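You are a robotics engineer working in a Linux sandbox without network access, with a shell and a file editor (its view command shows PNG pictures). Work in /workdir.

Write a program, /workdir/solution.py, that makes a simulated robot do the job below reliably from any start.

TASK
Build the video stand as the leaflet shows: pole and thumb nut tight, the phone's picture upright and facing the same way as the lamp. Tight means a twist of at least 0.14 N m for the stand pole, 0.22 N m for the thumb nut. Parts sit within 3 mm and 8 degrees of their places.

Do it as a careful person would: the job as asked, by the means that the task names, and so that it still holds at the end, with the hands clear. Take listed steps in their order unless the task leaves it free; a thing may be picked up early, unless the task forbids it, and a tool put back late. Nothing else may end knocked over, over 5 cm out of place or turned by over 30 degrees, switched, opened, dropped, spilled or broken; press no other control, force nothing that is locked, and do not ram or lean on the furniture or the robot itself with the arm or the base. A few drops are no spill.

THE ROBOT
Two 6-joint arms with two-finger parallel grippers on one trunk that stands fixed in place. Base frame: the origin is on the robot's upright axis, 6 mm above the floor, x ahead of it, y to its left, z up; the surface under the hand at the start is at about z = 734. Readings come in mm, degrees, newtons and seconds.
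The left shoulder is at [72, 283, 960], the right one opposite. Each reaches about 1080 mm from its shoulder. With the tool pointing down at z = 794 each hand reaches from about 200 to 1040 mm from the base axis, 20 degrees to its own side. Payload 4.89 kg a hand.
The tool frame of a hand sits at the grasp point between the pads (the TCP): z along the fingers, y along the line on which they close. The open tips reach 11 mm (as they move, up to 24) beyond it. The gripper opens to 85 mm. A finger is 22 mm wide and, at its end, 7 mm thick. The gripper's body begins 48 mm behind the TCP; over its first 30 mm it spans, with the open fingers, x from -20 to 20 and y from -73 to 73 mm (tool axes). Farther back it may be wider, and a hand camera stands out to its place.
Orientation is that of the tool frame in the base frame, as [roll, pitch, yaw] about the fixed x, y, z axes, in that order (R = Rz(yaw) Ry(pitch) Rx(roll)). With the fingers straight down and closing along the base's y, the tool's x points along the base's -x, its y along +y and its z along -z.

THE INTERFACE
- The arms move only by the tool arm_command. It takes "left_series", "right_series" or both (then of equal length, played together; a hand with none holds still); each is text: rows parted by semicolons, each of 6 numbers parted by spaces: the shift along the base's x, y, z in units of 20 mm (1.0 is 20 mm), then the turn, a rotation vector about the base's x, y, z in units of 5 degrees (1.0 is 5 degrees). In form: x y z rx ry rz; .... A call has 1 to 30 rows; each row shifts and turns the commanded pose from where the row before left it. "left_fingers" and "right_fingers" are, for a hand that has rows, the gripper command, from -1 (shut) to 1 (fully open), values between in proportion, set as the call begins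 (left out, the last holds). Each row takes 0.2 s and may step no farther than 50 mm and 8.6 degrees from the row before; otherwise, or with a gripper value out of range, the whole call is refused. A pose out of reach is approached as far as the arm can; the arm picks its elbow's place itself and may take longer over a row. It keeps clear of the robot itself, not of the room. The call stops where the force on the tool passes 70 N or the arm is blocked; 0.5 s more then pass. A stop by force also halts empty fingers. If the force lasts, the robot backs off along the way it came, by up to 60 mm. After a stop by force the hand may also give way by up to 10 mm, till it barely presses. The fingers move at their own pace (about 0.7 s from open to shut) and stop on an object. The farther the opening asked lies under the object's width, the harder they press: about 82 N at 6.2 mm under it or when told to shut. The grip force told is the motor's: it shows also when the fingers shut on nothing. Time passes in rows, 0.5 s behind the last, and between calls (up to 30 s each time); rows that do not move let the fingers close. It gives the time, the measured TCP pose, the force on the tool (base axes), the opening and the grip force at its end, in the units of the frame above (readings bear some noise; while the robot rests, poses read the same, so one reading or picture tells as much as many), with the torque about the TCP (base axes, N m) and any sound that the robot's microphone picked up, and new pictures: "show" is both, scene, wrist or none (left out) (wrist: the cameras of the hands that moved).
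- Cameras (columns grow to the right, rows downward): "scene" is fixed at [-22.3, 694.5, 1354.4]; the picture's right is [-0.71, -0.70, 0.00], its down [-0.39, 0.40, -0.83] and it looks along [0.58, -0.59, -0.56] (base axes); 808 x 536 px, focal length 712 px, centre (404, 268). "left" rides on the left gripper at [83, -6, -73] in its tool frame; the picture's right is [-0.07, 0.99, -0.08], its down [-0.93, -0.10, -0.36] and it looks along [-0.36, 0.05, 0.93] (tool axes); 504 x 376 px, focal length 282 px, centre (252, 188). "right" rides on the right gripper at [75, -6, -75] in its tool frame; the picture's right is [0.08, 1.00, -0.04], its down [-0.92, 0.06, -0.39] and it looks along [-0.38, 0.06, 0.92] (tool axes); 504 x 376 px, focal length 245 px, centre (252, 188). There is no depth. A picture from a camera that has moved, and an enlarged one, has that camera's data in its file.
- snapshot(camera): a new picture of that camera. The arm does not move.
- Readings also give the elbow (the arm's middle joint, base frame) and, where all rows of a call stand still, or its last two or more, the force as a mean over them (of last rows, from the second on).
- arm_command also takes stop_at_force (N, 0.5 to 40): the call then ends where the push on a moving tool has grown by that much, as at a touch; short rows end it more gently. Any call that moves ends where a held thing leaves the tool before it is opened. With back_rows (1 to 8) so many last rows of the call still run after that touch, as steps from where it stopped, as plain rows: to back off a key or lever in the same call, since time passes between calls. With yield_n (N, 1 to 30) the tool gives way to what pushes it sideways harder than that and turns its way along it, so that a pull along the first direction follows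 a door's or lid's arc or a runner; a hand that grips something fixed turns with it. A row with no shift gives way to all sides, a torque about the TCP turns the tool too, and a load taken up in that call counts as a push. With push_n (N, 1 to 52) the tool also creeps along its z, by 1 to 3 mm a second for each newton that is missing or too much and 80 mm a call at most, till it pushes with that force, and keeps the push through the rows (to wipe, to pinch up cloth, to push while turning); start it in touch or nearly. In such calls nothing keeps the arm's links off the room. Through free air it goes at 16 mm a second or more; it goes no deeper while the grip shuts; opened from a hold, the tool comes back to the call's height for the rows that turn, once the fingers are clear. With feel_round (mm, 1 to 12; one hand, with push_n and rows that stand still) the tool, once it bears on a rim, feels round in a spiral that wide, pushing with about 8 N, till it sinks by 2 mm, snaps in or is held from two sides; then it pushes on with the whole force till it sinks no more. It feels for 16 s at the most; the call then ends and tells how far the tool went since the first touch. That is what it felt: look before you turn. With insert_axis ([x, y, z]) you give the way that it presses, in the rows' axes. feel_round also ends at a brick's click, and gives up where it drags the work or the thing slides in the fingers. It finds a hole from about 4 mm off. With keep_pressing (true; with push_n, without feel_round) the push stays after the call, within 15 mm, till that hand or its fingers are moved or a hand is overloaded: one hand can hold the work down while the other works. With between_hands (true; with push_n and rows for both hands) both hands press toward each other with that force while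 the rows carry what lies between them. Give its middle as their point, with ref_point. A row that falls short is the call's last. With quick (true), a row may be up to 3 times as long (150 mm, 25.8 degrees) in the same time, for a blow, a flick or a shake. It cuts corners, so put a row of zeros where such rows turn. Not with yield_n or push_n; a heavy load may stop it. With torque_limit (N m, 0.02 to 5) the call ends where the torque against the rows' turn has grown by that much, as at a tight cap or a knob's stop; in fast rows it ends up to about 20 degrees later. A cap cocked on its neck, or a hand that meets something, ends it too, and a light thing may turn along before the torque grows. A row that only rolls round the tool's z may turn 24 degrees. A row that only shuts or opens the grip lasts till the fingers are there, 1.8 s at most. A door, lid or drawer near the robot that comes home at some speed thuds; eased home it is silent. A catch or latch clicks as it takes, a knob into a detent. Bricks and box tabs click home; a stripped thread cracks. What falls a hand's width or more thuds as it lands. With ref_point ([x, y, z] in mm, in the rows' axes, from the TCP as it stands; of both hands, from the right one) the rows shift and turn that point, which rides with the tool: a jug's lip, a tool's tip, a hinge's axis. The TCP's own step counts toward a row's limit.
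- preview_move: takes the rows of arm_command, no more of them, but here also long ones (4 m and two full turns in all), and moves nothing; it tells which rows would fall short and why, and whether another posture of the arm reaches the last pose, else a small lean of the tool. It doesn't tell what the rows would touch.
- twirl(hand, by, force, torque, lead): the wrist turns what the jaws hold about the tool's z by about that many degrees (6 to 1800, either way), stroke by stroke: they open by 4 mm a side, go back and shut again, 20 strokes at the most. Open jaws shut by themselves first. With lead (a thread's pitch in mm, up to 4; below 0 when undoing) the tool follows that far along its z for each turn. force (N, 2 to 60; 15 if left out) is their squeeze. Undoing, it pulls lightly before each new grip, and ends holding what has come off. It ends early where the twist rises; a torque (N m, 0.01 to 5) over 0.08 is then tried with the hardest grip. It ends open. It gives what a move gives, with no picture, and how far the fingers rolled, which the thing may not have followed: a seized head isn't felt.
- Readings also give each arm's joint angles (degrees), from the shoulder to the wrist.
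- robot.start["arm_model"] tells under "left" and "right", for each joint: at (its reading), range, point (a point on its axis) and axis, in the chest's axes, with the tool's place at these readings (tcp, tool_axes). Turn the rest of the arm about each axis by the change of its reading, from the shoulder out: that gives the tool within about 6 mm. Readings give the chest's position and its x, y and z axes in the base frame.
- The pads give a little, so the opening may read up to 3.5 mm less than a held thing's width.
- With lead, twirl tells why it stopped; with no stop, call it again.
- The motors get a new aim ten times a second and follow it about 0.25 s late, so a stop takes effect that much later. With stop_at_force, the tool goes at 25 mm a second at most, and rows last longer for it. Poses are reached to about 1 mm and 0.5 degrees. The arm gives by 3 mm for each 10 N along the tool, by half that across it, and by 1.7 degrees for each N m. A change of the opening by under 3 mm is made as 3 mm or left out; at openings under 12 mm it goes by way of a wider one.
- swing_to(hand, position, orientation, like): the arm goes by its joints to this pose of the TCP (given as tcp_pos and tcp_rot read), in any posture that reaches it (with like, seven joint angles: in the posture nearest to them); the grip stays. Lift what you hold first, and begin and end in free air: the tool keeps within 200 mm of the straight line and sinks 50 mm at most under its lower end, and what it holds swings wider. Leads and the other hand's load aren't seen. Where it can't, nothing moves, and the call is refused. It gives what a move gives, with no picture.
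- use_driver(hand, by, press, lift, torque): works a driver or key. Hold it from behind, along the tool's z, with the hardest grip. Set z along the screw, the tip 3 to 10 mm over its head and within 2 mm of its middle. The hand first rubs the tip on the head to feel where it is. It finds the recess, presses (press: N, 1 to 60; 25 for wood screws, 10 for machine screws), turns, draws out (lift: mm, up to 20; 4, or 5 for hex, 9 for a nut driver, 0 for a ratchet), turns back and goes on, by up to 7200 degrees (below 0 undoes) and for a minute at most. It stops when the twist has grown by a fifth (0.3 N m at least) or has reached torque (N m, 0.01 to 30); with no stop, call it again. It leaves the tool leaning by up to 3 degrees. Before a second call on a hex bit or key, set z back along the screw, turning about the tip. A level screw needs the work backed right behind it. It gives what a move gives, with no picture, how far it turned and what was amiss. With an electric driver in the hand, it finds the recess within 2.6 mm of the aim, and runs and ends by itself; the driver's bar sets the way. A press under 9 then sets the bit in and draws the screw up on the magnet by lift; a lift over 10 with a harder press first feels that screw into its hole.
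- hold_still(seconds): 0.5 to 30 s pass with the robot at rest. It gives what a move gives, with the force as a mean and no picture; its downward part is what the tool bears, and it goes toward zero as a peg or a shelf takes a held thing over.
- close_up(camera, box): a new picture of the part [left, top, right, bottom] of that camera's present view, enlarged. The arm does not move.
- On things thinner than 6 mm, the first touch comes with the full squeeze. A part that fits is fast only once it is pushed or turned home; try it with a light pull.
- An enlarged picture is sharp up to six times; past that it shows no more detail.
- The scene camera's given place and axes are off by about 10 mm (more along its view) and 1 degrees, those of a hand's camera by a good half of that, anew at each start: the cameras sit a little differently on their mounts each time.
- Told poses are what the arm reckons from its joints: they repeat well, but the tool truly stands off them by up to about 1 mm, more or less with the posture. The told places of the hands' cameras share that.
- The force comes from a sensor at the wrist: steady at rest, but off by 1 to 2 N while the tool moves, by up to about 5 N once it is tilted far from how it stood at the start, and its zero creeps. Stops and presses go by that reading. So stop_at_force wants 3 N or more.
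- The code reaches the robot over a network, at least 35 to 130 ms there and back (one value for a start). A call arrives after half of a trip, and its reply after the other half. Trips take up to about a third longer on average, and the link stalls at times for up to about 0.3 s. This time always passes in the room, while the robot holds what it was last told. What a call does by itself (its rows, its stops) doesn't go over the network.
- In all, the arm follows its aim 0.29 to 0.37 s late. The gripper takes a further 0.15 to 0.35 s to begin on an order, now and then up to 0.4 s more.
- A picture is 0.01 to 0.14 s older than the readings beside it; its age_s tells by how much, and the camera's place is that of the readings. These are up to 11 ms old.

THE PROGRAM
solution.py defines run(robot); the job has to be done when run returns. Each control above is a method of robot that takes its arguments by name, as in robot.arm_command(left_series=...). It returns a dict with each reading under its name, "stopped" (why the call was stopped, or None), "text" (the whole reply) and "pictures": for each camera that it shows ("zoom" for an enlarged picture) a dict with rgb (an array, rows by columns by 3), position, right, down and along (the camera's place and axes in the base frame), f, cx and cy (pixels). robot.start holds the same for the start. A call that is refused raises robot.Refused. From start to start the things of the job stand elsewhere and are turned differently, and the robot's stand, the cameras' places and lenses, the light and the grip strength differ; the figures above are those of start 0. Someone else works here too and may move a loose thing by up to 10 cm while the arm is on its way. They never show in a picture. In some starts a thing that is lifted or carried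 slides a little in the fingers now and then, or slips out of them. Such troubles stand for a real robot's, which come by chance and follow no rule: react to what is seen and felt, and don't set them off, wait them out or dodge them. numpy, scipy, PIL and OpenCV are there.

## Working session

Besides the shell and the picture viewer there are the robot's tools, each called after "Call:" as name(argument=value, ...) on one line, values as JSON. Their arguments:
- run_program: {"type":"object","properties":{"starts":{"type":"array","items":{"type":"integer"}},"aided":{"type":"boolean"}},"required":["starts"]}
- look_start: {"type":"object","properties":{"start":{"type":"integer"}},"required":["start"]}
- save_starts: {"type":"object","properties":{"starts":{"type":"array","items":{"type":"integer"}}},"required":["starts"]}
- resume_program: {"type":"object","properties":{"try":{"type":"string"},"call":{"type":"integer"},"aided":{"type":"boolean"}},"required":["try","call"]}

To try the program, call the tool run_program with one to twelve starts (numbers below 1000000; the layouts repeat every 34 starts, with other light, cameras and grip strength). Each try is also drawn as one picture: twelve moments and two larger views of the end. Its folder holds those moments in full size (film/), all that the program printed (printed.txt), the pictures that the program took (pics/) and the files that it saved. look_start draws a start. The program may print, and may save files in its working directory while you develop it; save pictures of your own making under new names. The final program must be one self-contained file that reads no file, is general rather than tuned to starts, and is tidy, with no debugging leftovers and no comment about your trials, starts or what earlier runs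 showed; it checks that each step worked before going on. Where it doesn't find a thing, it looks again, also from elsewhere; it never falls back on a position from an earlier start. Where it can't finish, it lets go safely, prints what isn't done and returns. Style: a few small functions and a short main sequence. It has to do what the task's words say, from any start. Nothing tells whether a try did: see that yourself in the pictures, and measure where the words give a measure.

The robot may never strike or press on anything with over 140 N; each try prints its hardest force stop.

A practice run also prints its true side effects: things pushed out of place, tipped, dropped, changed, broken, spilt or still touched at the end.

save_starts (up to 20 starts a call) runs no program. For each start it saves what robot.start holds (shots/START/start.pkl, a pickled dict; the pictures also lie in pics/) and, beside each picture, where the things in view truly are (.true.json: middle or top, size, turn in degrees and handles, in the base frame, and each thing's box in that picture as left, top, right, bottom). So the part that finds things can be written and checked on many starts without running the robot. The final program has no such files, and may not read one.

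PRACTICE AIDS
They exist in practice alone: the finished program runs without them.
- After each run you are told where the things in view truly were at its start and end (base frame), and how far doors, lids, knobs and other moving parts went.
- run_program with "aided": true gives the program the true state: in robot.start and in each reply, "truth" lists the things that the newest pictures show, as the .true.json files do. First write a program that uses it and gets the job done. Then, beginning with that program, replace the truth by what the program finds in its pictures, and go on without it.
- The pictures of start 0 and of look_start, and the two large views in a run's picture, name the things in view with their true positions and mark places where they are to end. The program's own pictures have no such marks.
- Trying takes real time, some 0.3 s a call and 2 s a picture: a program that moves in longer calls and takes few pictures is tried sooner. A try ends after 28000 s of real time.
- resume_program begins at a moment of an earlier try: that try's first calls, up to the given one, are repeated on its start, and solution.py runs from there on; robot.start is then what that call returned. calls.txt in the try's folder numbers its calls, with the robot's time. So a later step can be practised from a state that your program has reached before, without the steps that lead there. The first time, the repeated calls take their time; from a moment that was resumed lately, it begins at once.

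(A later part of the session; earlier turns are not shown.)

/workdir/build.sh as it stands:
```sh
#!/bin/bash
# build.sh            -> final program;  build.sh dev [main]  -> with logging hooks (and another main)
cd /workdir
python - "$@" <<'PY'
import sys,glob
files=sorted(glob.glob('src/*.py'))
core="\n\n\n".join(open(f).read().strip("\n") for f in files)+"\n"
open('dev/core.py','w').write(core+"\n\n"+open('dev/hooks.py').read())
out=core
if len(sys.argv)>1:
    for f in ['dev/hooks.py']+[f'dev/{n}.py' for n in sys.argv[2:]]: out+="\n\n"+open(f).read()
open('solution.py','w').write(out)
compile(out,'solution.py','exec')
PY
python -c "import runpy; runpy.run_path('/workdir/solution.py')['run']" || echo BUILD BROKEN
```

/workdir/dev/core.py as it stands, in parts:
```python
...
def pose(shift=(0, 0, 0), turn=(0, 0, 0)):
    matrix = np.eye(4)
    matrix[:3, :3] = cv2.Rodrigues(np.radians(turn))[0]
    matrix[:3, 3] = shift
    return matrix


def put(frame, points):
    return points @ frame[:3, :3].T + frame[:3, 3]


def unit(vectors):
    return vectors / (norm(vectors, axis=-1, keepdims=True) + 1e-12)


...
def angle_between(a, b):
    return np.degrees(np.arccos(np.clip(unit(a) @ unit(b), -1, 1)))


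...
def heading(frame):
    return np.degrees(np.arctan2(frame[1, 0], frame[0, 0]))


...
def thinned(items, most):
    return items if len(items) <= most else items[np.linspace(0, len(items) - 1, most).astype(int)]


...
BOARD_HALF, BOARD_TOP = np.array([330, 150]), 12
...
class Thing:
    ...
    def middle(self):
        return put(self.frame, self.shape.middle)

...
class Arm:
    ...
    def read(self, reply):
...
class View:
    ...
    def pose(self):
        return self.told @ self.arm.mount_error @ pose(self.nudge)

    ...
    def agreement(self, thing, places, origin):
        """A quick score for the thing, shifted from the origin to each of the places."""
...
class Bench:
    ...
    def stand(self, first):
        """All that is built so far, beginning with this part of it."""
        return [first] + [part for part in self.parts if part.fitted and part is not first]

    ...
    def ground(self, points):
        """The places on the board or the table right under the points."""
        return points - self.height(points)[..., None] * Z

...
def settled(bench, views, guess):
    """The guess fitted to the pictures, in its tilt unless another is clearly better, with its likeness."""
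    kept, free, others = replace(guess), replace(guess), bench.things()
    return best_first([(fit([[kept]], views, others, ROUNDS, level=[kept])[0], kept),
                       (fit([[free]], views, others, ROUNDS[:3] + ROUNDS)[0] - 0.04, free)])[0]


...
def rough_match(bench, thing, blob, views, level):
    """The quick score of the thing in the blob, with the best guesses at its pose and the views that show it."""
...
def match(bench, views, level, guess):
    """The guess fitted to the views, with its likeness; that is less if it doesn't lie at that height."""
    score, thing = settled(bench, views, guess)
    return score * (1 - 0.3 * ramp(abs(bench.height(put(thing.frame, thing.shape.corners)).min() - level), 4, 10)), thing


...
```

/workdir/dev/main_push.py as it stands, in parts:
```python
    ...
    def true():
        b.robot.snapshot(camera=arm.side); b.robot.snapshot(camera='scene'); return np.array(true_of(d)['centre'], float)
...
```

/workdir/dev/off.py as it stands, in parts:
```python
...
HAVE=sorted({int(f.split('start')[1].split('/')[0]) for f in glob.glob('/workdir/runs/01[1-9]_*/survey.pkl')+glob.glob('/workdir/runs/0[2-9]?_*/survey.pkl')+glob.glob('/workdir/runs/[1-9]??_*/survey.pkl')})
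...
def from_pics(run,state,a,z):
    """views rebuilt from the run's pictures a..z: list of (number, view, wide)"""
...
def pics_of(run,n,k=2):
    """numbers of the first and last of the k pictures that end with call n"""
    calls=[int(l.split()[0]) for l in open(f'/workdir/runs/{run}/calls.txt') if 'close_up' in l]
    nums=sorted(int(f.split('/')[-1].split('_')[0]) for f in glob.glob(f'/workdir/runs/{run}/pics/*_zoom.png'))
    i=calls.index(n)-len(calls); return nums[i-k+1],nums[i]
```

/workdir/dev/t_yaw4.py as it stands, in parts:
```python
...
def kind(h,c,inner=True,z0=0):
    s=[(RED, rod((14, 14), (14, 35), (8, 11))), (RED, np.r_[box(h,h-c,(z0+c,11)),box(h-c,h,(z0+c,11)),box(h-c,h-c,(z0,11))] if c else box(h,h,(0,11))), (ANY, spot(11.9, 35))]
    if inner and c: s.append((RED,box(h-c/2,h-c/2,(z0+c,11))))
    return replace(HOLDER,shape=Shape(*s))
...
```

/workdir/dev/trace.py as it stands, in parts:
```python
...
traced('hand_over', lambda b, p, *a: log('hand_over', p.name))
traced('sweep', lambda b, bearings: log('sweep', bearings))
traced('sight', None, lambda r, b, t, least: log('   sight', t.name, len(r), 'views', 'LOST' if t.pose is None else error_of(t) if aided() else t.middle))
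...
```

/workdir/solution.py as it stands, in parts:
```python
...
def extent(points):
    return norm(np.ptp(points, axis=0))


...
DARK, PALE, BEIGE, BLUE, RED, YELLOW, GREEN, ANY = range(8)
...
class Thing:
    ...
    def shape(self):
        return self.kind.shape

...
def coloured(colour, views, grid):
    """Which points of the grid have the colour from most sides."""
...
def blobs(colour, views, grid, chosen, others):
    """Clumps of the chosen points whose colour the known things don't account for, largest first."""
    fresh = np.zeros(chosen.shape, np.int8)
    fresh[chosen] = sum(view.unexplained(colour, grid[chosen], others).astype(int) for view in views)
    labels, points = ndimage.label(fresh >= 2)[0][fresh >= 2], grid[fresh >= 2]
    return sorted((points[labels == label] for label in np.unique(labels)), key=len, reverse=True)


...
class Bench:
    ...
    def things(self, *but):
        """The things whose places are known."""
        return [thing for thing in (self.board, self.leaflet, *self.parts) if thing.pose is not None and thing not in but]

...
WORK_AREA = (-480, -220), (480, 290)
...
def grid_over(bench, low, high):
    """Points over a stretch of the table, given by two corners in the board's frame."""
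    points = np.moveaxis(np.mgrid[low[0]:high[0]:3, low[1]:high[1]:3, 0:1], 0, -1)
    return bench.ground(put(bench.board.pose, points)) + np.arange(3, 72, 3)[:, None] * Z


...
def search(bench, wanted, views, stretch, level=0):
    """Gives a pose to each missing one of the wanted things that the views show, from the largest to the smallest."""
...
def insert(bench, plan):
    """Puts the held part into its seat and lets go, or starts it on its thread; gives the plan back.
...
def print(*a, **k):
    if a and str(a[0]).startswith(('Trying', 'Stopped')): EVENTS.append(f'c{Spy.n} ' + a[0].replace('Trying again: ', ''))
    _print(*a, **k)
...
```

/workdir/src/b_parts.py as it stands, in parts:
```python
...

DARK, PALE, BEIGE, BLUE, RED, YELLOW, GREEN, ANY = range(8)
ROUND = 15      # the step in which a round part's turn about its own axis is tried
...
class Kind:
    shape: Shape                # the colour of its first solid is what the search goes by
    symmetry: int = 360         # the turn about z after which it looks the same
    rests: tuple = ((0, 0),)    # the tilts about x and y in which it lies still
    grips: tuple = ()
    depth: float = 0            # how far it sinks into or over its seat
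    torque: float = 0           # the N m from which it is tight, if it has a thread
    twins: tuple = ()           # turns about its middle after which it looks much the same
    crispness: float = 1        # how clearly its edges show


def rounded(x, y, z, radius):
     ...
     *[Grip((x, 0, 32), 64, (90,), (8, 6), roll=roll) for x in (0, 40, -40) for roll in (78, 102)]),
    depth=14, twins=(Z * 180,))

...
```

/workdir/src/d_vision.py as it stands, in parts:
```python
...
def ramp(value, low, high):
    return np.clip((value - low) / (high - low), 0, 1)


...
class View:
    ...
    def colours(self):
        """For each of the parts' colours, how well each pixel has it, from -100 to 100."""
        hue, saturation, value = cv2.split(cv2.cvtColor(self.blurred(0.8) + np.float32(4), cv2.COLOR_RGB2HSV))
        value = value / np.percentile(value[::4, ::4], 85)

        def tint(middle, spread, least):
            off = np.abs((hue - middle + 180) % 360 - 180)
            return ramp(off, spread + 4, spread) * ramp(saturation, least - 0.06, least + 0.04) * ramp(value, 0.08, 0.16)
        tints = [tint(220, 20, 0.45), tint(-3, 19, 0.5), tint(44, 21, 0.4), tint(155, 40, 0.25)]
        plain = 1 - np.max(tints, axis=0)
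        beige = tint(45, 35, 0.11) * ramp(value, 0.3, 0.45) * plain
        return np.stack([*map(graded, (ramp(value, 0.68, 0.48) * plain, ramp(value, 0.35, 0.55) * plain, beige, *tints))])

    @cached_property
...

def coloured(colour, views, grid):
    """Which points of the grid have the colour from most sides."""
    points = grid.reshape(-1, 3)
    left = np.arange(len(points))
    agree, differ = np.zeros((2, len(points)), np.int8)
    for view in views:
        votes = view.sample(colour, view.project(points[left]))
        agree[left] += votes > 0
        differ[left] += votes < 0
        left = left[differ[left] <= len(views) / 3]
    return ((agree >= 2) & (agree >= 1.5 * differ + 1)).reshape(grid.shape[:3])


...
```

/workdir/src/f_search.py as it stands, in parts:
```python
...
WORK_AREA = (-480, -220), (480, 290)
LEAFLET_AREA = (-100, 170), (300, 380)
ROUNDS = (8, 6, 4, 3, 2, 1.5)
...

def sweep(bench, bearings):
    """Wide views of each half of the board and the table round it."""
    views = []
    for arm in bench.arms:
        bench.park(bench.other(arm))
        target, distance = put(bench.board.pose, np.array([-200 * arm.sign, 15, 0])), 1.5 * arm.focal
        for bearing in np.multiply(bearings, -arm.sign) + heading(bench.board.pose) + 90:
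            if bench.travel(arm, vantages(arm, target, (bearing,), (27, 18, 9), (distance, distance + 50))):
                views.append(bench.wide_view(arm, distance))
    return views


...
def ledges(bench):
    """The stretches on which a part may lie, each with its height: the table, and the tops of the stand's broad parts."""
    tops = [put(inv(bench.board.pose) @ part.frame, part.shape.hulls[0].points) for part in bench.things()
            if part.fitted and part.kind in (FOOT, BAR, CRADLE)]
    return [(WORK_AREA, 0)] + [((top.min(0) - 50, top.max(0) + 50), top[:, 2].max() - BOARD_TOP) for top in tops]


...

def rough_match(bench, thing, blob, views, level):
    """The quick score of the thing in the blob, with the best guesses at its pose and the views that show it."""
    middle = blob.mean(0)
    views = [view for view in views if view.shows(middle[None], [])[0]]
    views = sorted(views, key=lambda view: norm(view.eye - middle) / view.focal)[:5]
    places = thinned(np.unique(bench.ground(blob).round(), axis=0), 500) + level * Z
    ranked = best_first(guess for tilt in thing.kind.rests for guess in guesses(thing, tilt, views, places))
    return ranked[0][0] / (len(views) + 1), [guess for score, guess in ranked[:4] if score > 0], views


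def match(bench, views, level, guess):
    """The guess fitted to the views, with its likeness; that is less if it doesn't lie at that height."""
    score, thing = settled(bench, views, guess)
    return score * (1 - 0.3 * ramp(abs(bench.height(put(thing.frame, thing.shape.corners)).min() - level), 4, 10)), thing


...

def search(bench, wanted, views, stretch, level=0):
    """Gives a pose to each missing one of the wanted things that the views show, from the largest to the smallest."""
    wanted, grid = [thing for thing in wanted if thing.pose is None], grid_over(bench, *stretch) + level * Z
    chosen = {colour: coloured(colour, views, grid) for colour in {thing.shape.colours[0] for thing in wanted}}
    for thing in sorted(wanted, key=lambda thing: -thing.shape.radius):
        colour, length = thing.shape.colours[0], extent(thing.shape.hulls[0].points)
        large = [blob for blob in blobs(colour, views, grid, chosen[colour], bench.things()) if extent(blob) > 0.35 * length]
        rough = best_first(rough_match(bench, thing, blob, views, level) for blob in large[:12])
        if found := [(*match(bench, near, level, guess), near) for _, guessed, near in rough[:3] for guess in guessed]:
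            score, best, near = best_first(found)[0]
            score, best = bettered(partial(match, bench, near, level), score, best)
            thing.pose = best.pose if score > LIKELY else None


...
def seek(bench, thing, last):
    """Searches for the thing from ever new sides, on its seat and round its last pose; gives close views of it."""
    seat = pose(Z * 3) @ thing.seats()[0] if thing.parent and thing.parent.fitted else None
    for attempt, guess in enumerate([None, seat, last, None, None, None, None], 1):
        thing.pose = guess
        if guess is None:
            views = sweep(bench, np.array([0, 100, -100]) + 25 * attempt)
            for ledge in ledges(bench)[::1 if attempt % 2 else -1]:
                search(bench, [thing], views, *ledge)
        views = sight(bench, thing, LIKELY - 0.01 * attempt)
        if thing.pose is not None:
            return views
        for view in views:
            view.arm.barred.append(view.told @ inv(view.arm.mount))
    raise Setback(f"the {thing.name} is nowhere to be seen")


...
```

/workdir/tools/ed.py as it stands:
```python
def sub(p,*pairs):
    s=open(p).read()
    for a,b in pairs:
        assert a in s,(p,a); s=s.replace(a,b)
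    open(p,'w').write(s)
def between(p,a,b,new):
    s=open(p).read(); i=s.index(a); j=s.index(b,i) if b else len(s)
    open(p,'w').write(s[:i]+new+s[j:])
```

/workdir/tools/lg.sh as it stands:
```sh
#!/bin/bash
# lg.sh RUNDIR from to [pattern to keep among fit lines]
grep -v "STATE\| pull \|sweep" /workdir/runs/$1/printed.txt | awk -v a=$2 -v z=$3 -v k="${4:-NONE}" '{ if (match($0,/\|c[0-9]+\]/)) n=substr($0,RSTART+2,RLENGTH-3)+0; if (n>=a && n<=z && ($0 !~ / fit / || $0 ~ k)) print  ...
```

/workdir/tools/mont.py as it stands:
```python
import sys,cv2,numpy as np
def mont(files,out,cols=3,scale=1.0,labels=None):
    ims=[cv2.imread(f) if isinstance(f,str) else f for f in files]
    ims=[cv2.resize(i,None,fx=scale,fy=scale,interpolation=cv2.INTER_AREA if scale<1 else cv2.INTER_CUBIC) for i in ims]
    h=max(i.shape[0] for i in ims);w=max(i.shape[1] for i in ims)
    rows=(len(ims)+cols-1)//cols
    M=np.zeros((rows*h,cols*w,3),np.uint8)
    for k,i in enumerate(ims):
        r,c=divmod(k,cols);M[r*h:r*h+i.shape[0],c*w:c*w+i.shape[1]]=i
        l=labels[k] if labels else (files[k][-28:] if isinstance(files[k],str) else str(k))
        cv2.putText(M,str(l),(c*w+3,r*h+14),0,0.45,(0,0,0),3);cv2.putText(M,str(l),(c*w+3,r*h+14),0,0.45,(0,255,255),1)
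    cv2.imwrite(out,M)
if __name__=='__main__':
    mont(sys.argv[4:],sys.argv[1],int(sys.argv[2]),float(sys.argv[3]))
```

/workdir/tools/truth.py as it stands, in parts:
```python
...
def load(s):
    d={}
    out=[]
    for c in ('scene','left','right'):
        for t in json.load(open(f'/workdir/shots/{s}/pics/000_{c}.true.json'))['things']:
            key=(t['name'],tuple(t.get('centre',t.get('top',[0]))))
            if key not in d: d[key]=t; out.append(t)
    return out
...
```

View /workdir/view/p14.png

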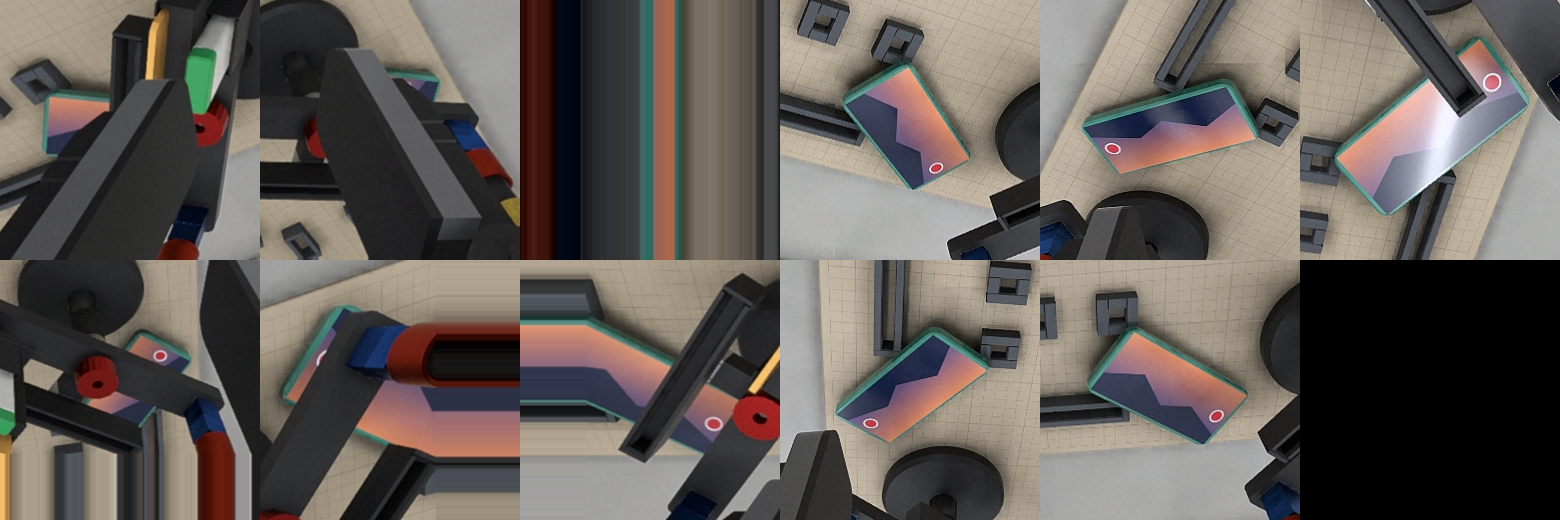

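```bash
cd /workdir; ls -l --time-style=full-iso runs/075_start*/printed.txt runs/075_start26/film.png | cut -c25-120; ./build.sh; cp solution.py dev/final_v4.py; grep -c "DROP\|Spy" solution.py; python -m pyflakes solution.py 2>&1 | head -5; awk 'length>130' solution.py | wc -l
```

```text
   33237 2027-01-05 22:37:38.339484581 +0000 runs/075_start14/printed.txt
   33263 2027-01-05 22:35:47.219480520 +0000 runs/075_start22/printed.txt
 1554713 1970-01-01 00:00:00.000000000 +0000 runs/075_start26/film.png
   35732 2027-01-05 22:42:00.358117920 +0000 runs/075_start26/printed.txt
    3805 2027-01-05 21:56:09.107393602 +0000 runs/075_start3/printed.txt
   37625 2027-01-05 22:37:23.095484024 +0000 runs/075_start33/printed.txt
0
python3.13: No module named pyflakes
2
```

```bash
cd /workdir; printf 'def run(robot):\n    robot.hold_still(seconds=0.5)\n' > solution.py
```

```text
(no output)
```

Call:
resume_program(try="072_start12", call=1, aided=true)

```text
start 12: the program ran to its end; ended at 4 s after 1 calls; force stops 0; side effects: none; picture: runs/076_start12/film.png
truly, at the start (base frame, mm): stand foot middle [581.0, 58.0, 769.0], turned -87.0 degrees; cross bar middle [469.0, 61.0, 761.0], turned -79.0 degrees; riser middle [719.0, 345.0, 763.0], turned -94.0 degrees; riser middle [620.0, -24.0, 774.0], turned -151.0 degrees; phone cradle middle [659.0, 405.0, 759.0], turned -108.0 degrees; demo phone middle [641.0, -167.0, 786.0], turned 89.0 degrees; video lamp middle [682.0, 266.0, 784.0], turned 171.0 degrees; amber diffuser middle [446.0, -101.0, 783.0], turned -91.0 degrees; lamp battery middle [601.0, -119.0, 783.0], turned -54.0 degrees; microphone holder middle [501.0, -299.0, 760.0], turned 29.0 degrees; microphone middle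 [577.0, -319.0, 775.0], turned -125.0 degrees; windscreen middle [741.0, -67.0, 761.0]; stand pole middle [391.0, 112.0, 757.0], turned -96.0 degrees; thumb nut middle [602.0, 293.0, 763.0], turned -41.0 degrees; beige work board middle [555.0, 59.0, 756.0], turned -91.0 degrees
truly, at the end (base frame, mm): stand foot middle [581.0, 58.0, 769.0], turned -87.0 degrees; cross bar middle [469.0, 61.0, 761.0], turned -79.0 degrees; riser middle [719.0, 345.0, 763.0], turned -94.0 degrees; riser middle [620.0, -24.0, 774.0], turned -151.0 degrees; phone cradle middle [659.0, 405.0, 759.0], turned -108.0 degrees; demo phone middle [641.0, -167.0, 786.0], turned 89.0 degrees; video lamp middle [682.0, 266.0, 784.0], turned 171.0 degrees; amber diffuser middle [446.0, -101.0, 783.0], turned -91.0 degrees; lamp battery middle [601.0, -119.0, 783.0], turned -54.0 degrees; microphone holder middle [501.0, -299.0, 760.0], turned 29.0 degrees; microphone middle [577.0, -319.0, 775.0], turned -125.0 degrees; windscreen middle [741.0, -67.0, 761.0]; stand pole middle [391.0, 112.0, 757.0], turned -96.0 degrees; thumb nut middle [602.0, 293.0, 763.0], turned -41.0 degrees; beige work board middle [555.0, 59.0, 756.0], turned -91.0 degrees
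```

```bash
cd /workdir; ./build.sh; cmp solution.py dev/final_v4.py; wc -l solution.py
```

```text
1933 solution.py
```

```bash
cd /workdir; cmp solution.py dev/final_v4.py && echo clean; cat > /tmp/t.py <<'E'
import sys; sys.path.insert(0,'/workdir/dev')
from off import *
r='075_start14'; p=np.array([709,-117,764.])
calls=[int(l.split()[0]) for l in open(f'/workdir/runs/{r}/calls.txt') if 'close_up' in l]
for lo,hi in (1246,1283),(1296,1328),(1329,1368),(1369,1408),(1409,1441):
    cs=[c for c in calls if lo<=c<=hi]
    b,vs=from_pics(r,'failed_demo_phone',pics_of(r,cs[0],1)[0],pics_of(r,cs[-1],1)[0]); ph=b.parts[-1]
    views=[v for n,v,w in vs if w]; grid=grid_over(b,*WORK_AREA)
    for tag,V in ('all',views),('right',[v for v in views if v.arm.side=='right']):
        print(tag,len(V),end=' ')
        for c in GREEN,BLUE,RED:
            B=blobs(c,V,grid,coloured(c,V,grid),b.things()); print(c,[(len(x),round(extent(x))) for x in B if norm(x.mean(0)-p)<85][:3],end=' ')
        ph.pose=None; search(b,[ph],V,WORK_AREA); print('->',None if ph.pose is None else ph.middle)
print(extent(ph.shape.hulls[0].points)*.35)
E
python /tmp/t.py
```

```text
clean
all 6 6 [(23, 21), (18, 16), (2, 3)] 3 [] 4 [(2, 3)] -> None
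right 3 6 [(17, 16), (13, 14), (9, 10)] 3 [] 4 [(2, 3)] -> None
all 5 6 [(48, 35), (2, 3), (1, 0)] 3 [] 4 [(3, 4)] -> None
right 2 6 [(269, 67), (2, 3), (2, 3)] 3 [] 4 [(11, 13), (1, 0), (1, 0)] -> None
all 6 6 [(32, 31), (12, 14), (9, 11)] 3 [] 4 [(2, 3)] -> None
right 3 6 [(21, 25), (12, 14), (9, 11)] 3 [] 4 [(2, 3)] -> None
all 6 6 [(8, 11), (6, 7), (4, 7)] 3 [] 4 [(6, 8)] -> None
right 3 6 [(20, 19), (16, 14), (14, 14)] 3 [(74, 36), (1, 0), (1, 0)] 4 [(5, 5)] -> None
all 5 6 [(21, 20), (10, 11), (6, 7)] 3 [] 4 [] -> None
right 3 6 [(20, 20), (10, 11), (6, 7)] 3 [] 4 [] -> None
51.42804293379245
```

```bash
cd /workdir; python - <<'E'
import sys; sys.path.insert(0,'tools')
from ed import sub
sub('src/b_parts.py',('DARK, PALE, BEIGE, BLUE, RED, YELLOW, GREEN, ANY = range(8)','DARK, PALE, BEIGE, VIOLET, BLUE, RED, YELLOW, GREEN, ANY = range(9)'))
sub('src/d_vision.py',('''        beige = tint(45, 35, 0.11) * ramp(value, 0.3, 0.45) * plain
        return np.stack([*map(graded, (ramp(value, 0.68, 0.48) * plain, ramp(value, 0.35, 0.55) * plain, beige, *tints))])
''','''        greys = [ramp(value, 0.68, 0.48) * plain, ramp(value, 0.35, 0.55) * plain]
        beige, violet = tint(45, 35, 0.11) * ramp(value, 0.3, 0.45) * plain, tint(290, 62, 0.2)
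        return np.stack([*map(graded, (*greys, beige, violet, *tints))])
'''))
sub('src/f_search.py',('''    chosen = {colour: coloured(colour, views, grid) for colour in {thing.shape.colours[0] for thing in wanted}}
    for thing in sorted(wanted, key=lambda thing: -thing.shape.radius):
        colour, length = thing.shape.colours[0], extent(thing.shape.hulls[0].points)
        large = [blob for blob in blobs(colour, views, grid, chosen[colour], bench.things()) if extent(blob) > 0.35 * length]
''','''    chosen = lru_cache(partial(coloured, views, grid))
    for thing in sorted(wanted, key=lambda thing: -thing.shape.radius):
        colours, length = (thing.shape.colours[0], *thing.kind.clues), extent(thing.shape.hulls[0].points)
        large = [blob for colour in colours for blob in blobs(colour, views, grid, chosen(colour), bench.things())
                 if extent(blob) > 0.35 * length]
'''))
sub('src/d_vision.py',('def coloured(colour, views, grid):','def coloured(views, grid, colour):'))
sub('src/b_parts.py',('''    crispness: float = 1        # how clearly its edges show
''','''    crispness: float = 1        # how clearly its edges show
    clues: tuple = ()           # other colours by which it may be found
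'''),('depth=14, twins=(Z * 180,))','depth=14, twins=(Z * 180,), clues=(VIOLET,))'))
E
./build.sh; sed -i 's/for c in GREEN,BLUE,RED/for c in GREEN,VIOLET/; s/coloured(c,V,grid)/coloured(V,grid,c)/; s/ph.middle)$/(ph.middle,angle_between(ph.pose[:3,2],Z).round()))/' /tmp/t.py; python /tmp/t.py; ls dev/*.py | tr '\n' ' '; cut -c1-200 dev/t5.py
```

```text
all 6 7 [(23, 21), (18, 16), (2, 3)] 3 [(202, 60), (12, 10), (9, 14)] -> None
right 3 7 [(17, 16), (13, 14), (9, 10)] 3 [(166, 60), (12, 10), (9, 14)] -> None
all 5 7 [(48, 35), (2, 3), (1, 0)] 3 [(1010, 94), (108, 35), (20, 18)] -> None
right 2 7 [(269, 67), (2, 3), (2, 3)] 3 [(2564, 143), (2, 3), (2, 3)] -> None
all 6 7 [(32, 31), (12, 14), (9, 11)] 3 [(2921, 135), (3, 4), (2, 3)] -> None
right 3 7 [(21, 25), (12, 14), (9, 11)] 3 [(2896, 135), (3, 4), (2, 3)] -> None
all 6 7 [(8, 11), (6, 7), (4, 7)] 3 [(1399, 112), (81, 35), (9, 12)] -> None
right 3 7 [(20, 19), (16, 14), (14, 14)] 3 [(2235, 126), (15, 19), (4, 5)] -> None
all 5 7 [(21, 20), (10, 11), (6, 7)] 3 [(1048, 102), (20, 19), (6, 7)] -> None
right 3 7 [(20, 20), (10, 11), (6, 7)] 3 [(333, 61), (255, 78), (5, 7)] -> None
51.42804293379245
dev/base0.py dev/board.py dev/board2.py dev/cal0.py dev/core.py dev/dims.py dev/exp.py dev/exp_common.py dev/fake.py dev/final_v1.py dev/final_v2.py dev/final_v3.py dev/final_v4.py dev/geo0.py dev/hooks.py dev/main_push.py dev/main_survey.py dev/main_x.py dev/main_y.py dev/main_z.py dev/mc.py dev/mc2.py dev/mc3.py dev/off.py dev/r115.py dev/r115b.py dev/r115c.py dev/r115d.py dev/r181.py dev/rebuild.py dev/stress.py dev/t1.py dev/t2.py dev/t3.py dev/t4.py dev/t6.py dev/t7.py dev/t8.py dev/t9.py dev/t_13.py dev/t_cov.py dev/t_dbg.py dev/t_hop.py dev/t_links.py dev/t_lock.py dev/t_nut.py dev/t_nw.py dev/t_nw2.py dev/t_par.py dev/t_ph.py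 dev/t_pole.py dev/t_sh2.py dev/t_shove.py dev/t_sv.py dev/t_ws.py dev/t_yaw.py dev/t_yaw2.py dev/t_yaw3.py dev/t_yaw4.py dev/trace.py cut: dev/t5.py: No such file or directory
```

```bash
cd /workdir; cat > /tmp/t2.py <<'E'
import sys; sys.path.insert(0,'/workdir/dev')
from off import *
r='075_start14'; p=np.array([709,-117,764.])
calls=[int(l.split()[0]) for l in open(f'/workdir/runs/{r}/calls.txt') if 'close_up' in l]
for lo,hi in (1246,1283),(1296,1328),(1329,1368):
    cs=[c for c in calls if lo<=c<=hi]
    b,vs=from_pics(r,'failed_demo_phone',pics_of(r,cs[0],1)[0],pics_of(r,cs[-1],1)[0]); ph=b.parts[-1]
    V=[v for n,v,w in vs if w]; grid=grid_over(b,*WORK_AREA)
    blob=[x for x in blobs(VIOLET,V,grid,coloured(V,grid,VIOLET),b.things()) if norm(x.mean(0)-p)<85][0]
    q,G,near=rough_match(b,ph,blob,V,0); print(round(q),len(near))
    for g in G:
        s,t=match(b,near,0,g); print('  ',g.middle,round(heading(g.pose)),g.pose[2,1].round(1),'-> %.2f'%s,t.middle,round(heading(t.pose)))
    for lift in 4,9,13:
      g=replace(ph,pose=pose((709,-117,751+lift),Z*44)@pose(turn=X*-90)@pose(-ph.shape.middle*ph.size))
      s,t=settled(b,near,g); print('  true',round(sum(v.agreement(g,g.middle[None],g.middle)[0] for v in near)/(len(near)+1)),'%.2f'%s,t.middle,t.pose[2,:3]*10)
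E
python /tmp/t2.py
```

```text
-69 4
  true -46 0.24 [ 708.6 -118.   763.3] [-0.7 -9.9 -1.2]
  true -17 0.30 [ 708.9 -117.3  763.8] [-0.9 -9.9 -1.1]
  true 2 0.30 [ 708.9 -117.3  763.8] [-0.9 -9.9 -1.1]
-53 5
  true -76 0.27 [ 708.5 -117.8  763.4] [-0.9 -9.9 -1.1]
  true -43 0.28 [ 708.9 -117.4  763.6] [-0.9 -9.9 -1.1]
  true -35 0.26 [ 708.  -118.   764.2] [-0.9 -9.9 -1. ]
-29 3
  true -28 0.35 [ 708.8 -117.3  763.5] [-0.9 -9.9 -1.1]
  true -7 0.35 [ 708.8 -117.3  763.5] [-0.9 -9.9 -1.1]
  true 14 0.35 [ 708.8 -117.3  763.5] [-0.9 -9.9 -1.1]
```

```bash
cd /workdir; python - <<'E'
import sys; sys.path.insert(0,'tools')
from ed import sub
sub('src/f_search.py',
('''    """The stretches on which a part may lie, each with its height: the table, and the tops of the stand's broad parts."""
''','''    """The stretches on which a fallen part may lie, with their heights: the table with its sockets, and the stand."""
'''),
('''    return [(WORK_AREA, 0)] + [((top.min(0) - 50, top.max(0) + 50), top[:, 2].max() - BOARD_TOP) for top in tops]
''','''    return [(TABLE_AREA, (0, 6, 12))] + [((top.min(0) - 50, top.max(0) + 50), [top[:, 2].max() - BOARD_TOP]) for top in tops]
'''),
('LEAFLET_AREA = ','TABLE_AREA = (-660, -300), (660, 480)\nLEAFLET_AREA = '),
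('def rough_match(bench, thing, blob, views, level):','def rough_match(bench, thing, blob, views, levels):'),
('''    places = thinned(np.unique(bench.ground(blob).round(), axis=0), 500) + level * Z
''','''    beneath = thinned(np.unique(bench.ground(blob).round(), axis=0), 500)
    places = np.vstack([beneath + level * Z for level in levels])
'''),
('[guess for score, guess in ranked[:4] if score > 0]','[guess for score, guess in ranked[:4] if score > -50 * len(views)]'),
('''def match(bench, views, level, guess):
    """The guess fitted to the views, with its likeness; that is less if it doesn't lie at that height."""
    score, thing = settled(bench, views, guess)
    return score * (1 - 0.3 * ramp(abs(bench.height(put(thing.frame, thing.shape.corners)).min() - level), 4, 10)), thing
''','''def match(bench, views, levels, guess):
    """The guess fitted to the views, with its likeness; that is less if it lies at none of these heights."""
    score, thing = settled(bench, views, guess)
    height = bench.height(put(thing.frame, thing.shape.corners)).min()
    return score * (1 - 0.3 * ramp(min(abs(height - level) for level in levels), 4, 10)), thing
'''),
('stretch, level=0):','stretch, levels=(0,)):'),('grid_over(bench, *stretch) + level * Z','grid_over(bench, *stretch) + levels[0] * Z'),
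('blob, views, level) for','blob, views, levels) for'),('near, level, guess)','near, levels, guess)'),('near, level), score','near, levels), score'))
E
./build.sh; sed -i 's/search(b,\[ph\],V,WORK_AREA)/t=time.time(); search(b,[ph],V,*ledges(b)[0]); print(round(time.time()-t),end="s")/' /tmp/t.py; python /tmp/t.py | sed 's/ 7 \[.*\] \([0-9]*s\)/ \1/'; cut -c1-220 dev/t_sv.py; ls tools; python - <<'E'
import json,glob
f=sorted(glob.glob('/workdir/shots/*/pics/*scene*.true.json'))
print(len(f)); d=json.load(open(f[0])); print([t['name'] for t in (d if isinstance(d,list) else d['things'])])
E
```

```text
all 6 16s-> (array([ 708.9, -117.3,  763.8]), np.float64(97.0))
right 3 1s-> None
all 5 21s-> (array([ 708.8, -117.4,  763.6]), np.float64(83.0))
right 2 12s-> (array([ 709. , -117. ,  763.2]), np.float64(84.0))
all 6 8s-> (array([ 708.8, -117.3,  763.5]), np.float64(83.0))
right 3 7s-> (array([ 708.8, -117.3,  763.5]), np.float64(83.0))
all 6 25s-> (array([ 708.9, -117.5,  763.5]), np.float64(83.0))
right 3 6s-> (array([ 708.9, -117.5,  763.6]), np.float64(83.0))
all 5 19s-> (array([ 708.9, -117.4,  763.9]), np.float64(83.0))
right 3 12s-> (array([ 709. , -117.4,  764.1]), np.float64(83.0))
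51.42804293379245
from off import *
for s in sys.argv[1:]:
    b,views,truth=calibrated(s)
    search(b,[b.leaflet],views,grid_over(b,(-100,170),(300,380))); search(b,b.parts,views,grid_over(b,*WORK_AREA))
    out=[]
    for p in b.parts:
        if p.pose is None: out.append(p.name+' MISSING'); continue
        e=error_of(p,truth)
        if e is not None and norm(e[:3])>6: out.append('%s %s like %.2f'%(p.name,e[:3],likeness([p],views,b.things())))
    print(s,len(views),out,flush=True)
ed.py
endsheet.py
grid.py
inhand.py
leaf.py
lg.sh
mont.py
room.py
sheet2.py
show.py
truth.py
watch.py
zooms.py
44
['stand foot', 'cross bar', 'riser', 'riser', 'phone cradle', 'demo phone', 'video lamp', 'amber diffuser', 'lamp battery', 'microphone holder', 'microphone', 'windscreen', 'stand pole', 'thumb nut', 'video stand leaflet', 'beige work board']
```

View /workdir/start0/pics/000_scene.png

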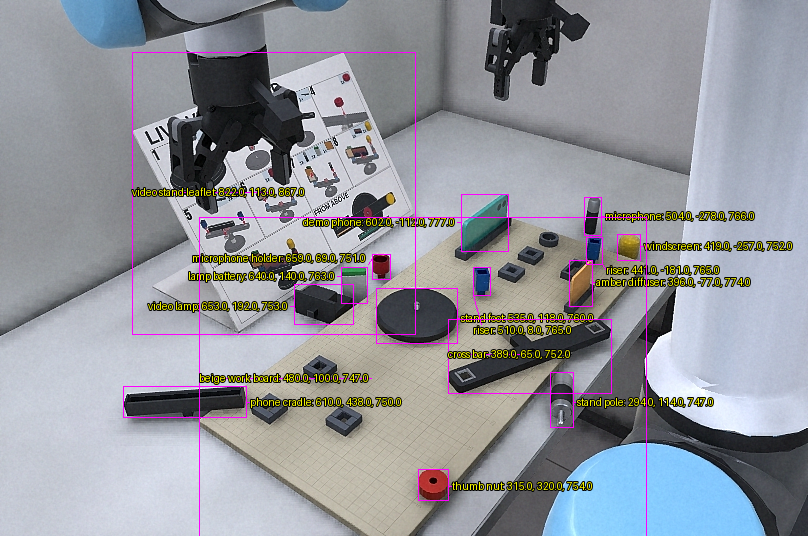

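```bash
cd /workdir; python - <<'E'
import sys; sys.path.insert(0,'tools')
from ed import sub
sub('src/f_search.py',('TABLE_AREA = (-660, -300), (660, 480)','TABLE_AREA = (-650, -220), (650, 440)'),
('def sweep(bench, bearings):','def sweep(bench, bearings, aside=200):'),('np.array([-200 * arm.sign, 15, 0])','np.array([-aside * arm.sign, 15, 0])'),
('sweep(bench, np.array([0, 100, -100]) + 25 * attempt)','sweep(bench, np.array([0, 100, -100]) + 25 * attempt, 200 if attempt % 2 else 380)'))
sub('dev/t_sv.py',('grid_over(b,(-100,170),(300,380))','LEAFLET_AREA'),('grid_over(b,*WORK_AREA)','WORK_AREA'),('print(s,len(views),out,flush=True)',"print(s,*out,end='; ',flush=True)"))
sub('dev/trace.py',("lambda b, bearings: log","lambda b, bearings, *a: log"))
E
./build.sh; cat > /tmp/t.py <<'E'
import sys,re; sys.path.insert(0,'/workdir/dev')
from off import *
r='075_start22'; calls=[int(l.split()[0]) for l in open(f'/workdir/runs/{r}/calls.txt') if 'close_up' in l]
S=[int(m) for m in re.findall(r'c(\d+)\] sweep',open(f'/workdir/runs/{r}/printed.txt').read()) if 937<int(m)<1150]
for lo in S:
    cs=[c for c in calls if lo<c<=lo+38]
    b,vs=from_pics(r,'failed_microphone_holder',pics_of(r,cs[0],1)[0],pics_of(r,cs[-1],1)[0]); p=b.parts[7]; V=[v for n,v,w in vs if w]
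    search(b,[p],V,*ledges(b)[0]); print(len(V),None if p.pose is None else (p.middle,put(inv(b.board.pose),p.middle),angle_between(p.pose[:3,2],Z).round()))
print(HAVE)
E
python /tmp/t.py;  tools/lg.sh 075_start26 1060 1240 | cut -c1-120 | head -30; tools/lg.sh 075_start26 1400 1520 "sits" | cut -c1-120 | head -20
```

```text
5 (array([ 475.2, -438.8,  764.3]), array([510. , -80.8,  14.7]), np.float64(25.0))
5 None
5 (array([ 469.7, -438.1,  761.9]), array([509.2, -86.3,  12.3]), np.float64(60.0))
5 (array([ 470.2, -437.7,  762.7]), array([508.8, -85.8,  13.1]), np.float64(58.0))
5 (array([ 469.7, -437.4,  762.8]), array([508.5, -86.2,  13.1]), np.float64(62.0))
[0, 1, 2, 3, 4, 8, 9, 10, 16, 21, 24, 33]
c1068] sight amber diffuser 2 views [-0.9 0.4 -0.3 0.2 0.3]
c1068] grasp amber diffuser right cost 3.4 w 2.8 lean 6/0 err [-0.9 0.4 -0.3 0.2 0.3]
c1078] held d [-0.4 0.4 -0.1] open 2.9 88.9
c1080] DROP amber diffuser from 59
c1082] TRUE ffuser [510, -112, 747] y-98 t90 [745, 748];
Trying again: dropped fuser.
c1097] sight amber diffuser 2 views [-0. 0.1 -0.4 0. 0.1]
c1143] sight amber diffuser 2 views [ 0. 0. -0.1 0. -0. ]
c1143] shove amber diffuser left lean 25 [12.4 89.1 0. ] [ 0. 0. -0.1 0. -0. ]
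c1154] err amber diffuser [16.3 21.2 -0.1 0. -0. ] tilt 90 [745, 748]
c1161] sight amber diffuser 2 views [-0.8 -0.6 -0.1 0. -0. ]
c1207] sight amber diffuser 2 views [-0.8 -0.1 -0.3 0. 0. ]
c1207] hand_over amber diffuser
c1207] grasp amber diffuser right cost 0.8 w 57.3 lean 0/45 err [-0.8 -0.1 -0.3 0. 0. ]
c1219] held d [0.1 0. 0.3] open 57.1 36.8
c1227] grasp amber diffuser left cost 4.9 w 2.8 lean 45/0 err [ -0.4 -0.4 0. 0. -89.7]
c1236] held d [ 0.2 -0.5 0.4] open 2.9 88.9
c1403] lowered 0.6 d [0.1 0.2 0.6] open 11.3 58.2
c1413] sight lamp battery 2 views [ 0.3 0.3 -0.1 0. -0. ]
c1413] grasp lamp battery left cost 6.8 w 11.1 lean 45/45 err [ 0.3 0.3 -0.1 0. -0. ]
c1423] held d [-0.6 0. -0.1] open 11.3 69.2
c1424] set_down lamp battery [520.1 136.6 745.1] tilt 0
c1433] lowered -0.2 d [-0.4 0. -0.2] open 11.3 68.6
c1442] sight lamp battery 2 views [0. 0.5 0.4 0.3 0. ]
c1443] grasp lamp battery left cost 4.2 w 32.7 lean 15/15 err [0. 0.5 0.4 0.3 0. ]
c1453] held d [-0.2 0.1 0.7] open 33.1 93.2
c1465] lowered 0.3 d [ 0.1 -0.2 0.3] open 33.1 92.9
c1469] fit sits lamp battery 0.44 moved [2.4 2.9 0.2] [ 3.1 -2.6 0.8] video lamp 0.40 moved [ 0.1 -0. 0.3] [-0. -0. 0.3]
Trying again: the lamp battery is not fast in its place.
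c1483] sight lamp battery 2 views [0.8 1.3 0. 0.1 4.2]
c1483] fit sits lamp battery 0.57 moved [ 0.3 -0.1 -0. ] [-0. -0.4 0.1] video lamp 0.42 moved [-0.2 -0.4 -0.3] [-0. -0. 
c1483] grasp lamp battery left cost 4.5 w 32.7 lean 11/15 err [ 0.9 1.3 -0. 0.2 4.4]
c1493] held d [ 0. -0.4 0. ] open 33.1 92.4
c1502] lowered 0.9 d [ 0.2 -0.9 0.9] open 33.1 92.7
c1506] fit sits lamp battery 0.48 moved [ 0.2 1.9 -0.3] [ 1.7 -1. 0.7] video lamp 0.48 moved [-0.2 -0.2 0.1] [-0. -0. 0.
The lamp battery is in its place.
c1506] ===== demo phone
```

```bash
cd /workdir; cat > /tmp/t.py <<'E'
import sys,re; sys.path.insert(0,'/workdir/dev')
from off import *
for f in sorted(glob.glob('/workdir/runs/0[4-7]*/printed.txt')):
    s=open(f).read(); r=f.rsplit('/',1)[0]; m=re.search(r'c(\d+)\] DROP amber',s)
    if not m or 'amber diffuser is in its place' not in s: continue
    P=[]
    for g in sorted(glob.glob(r+'/fit_*_still_there.pkl')):
        t=pickle.load(open(g,'rb'))['things'][0]
        if t[0]=='amber diffuser': P.append((int(g.split('fit_')[1][:4]),t[1]))
    before=[p for n,p in P if n<int(m[1])]; after=[p for n,p in P if n>int(m[1])]
    if not before or not after or abs(after[0][2,2])>.7: continue
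    c=np.array(re.search(r'TRUE ffuser \[(.*?)\]',s[m.end():])[1].split(','),float); d=(c-before[-1][:3,3])[:2]
    print(r[-12:],'WRONG' if re.search(r'fuser [\d.]+/1[78]\d',s) else 'right','dist %.0f'%norm(d),'chosen top . away %.2f'%(unit(d)@after[0][:2,2]))
E
python /tmp/t.py
```

```text
/071_start11 right dist 99 chosen top . away 0.33
/075_start14 right dist 116 chosen top . away 0.94
/075_start26 WRONG dist 34 chosen top . away -0.81
/075_start33 right dist 31 chosen top . away 0.92
```

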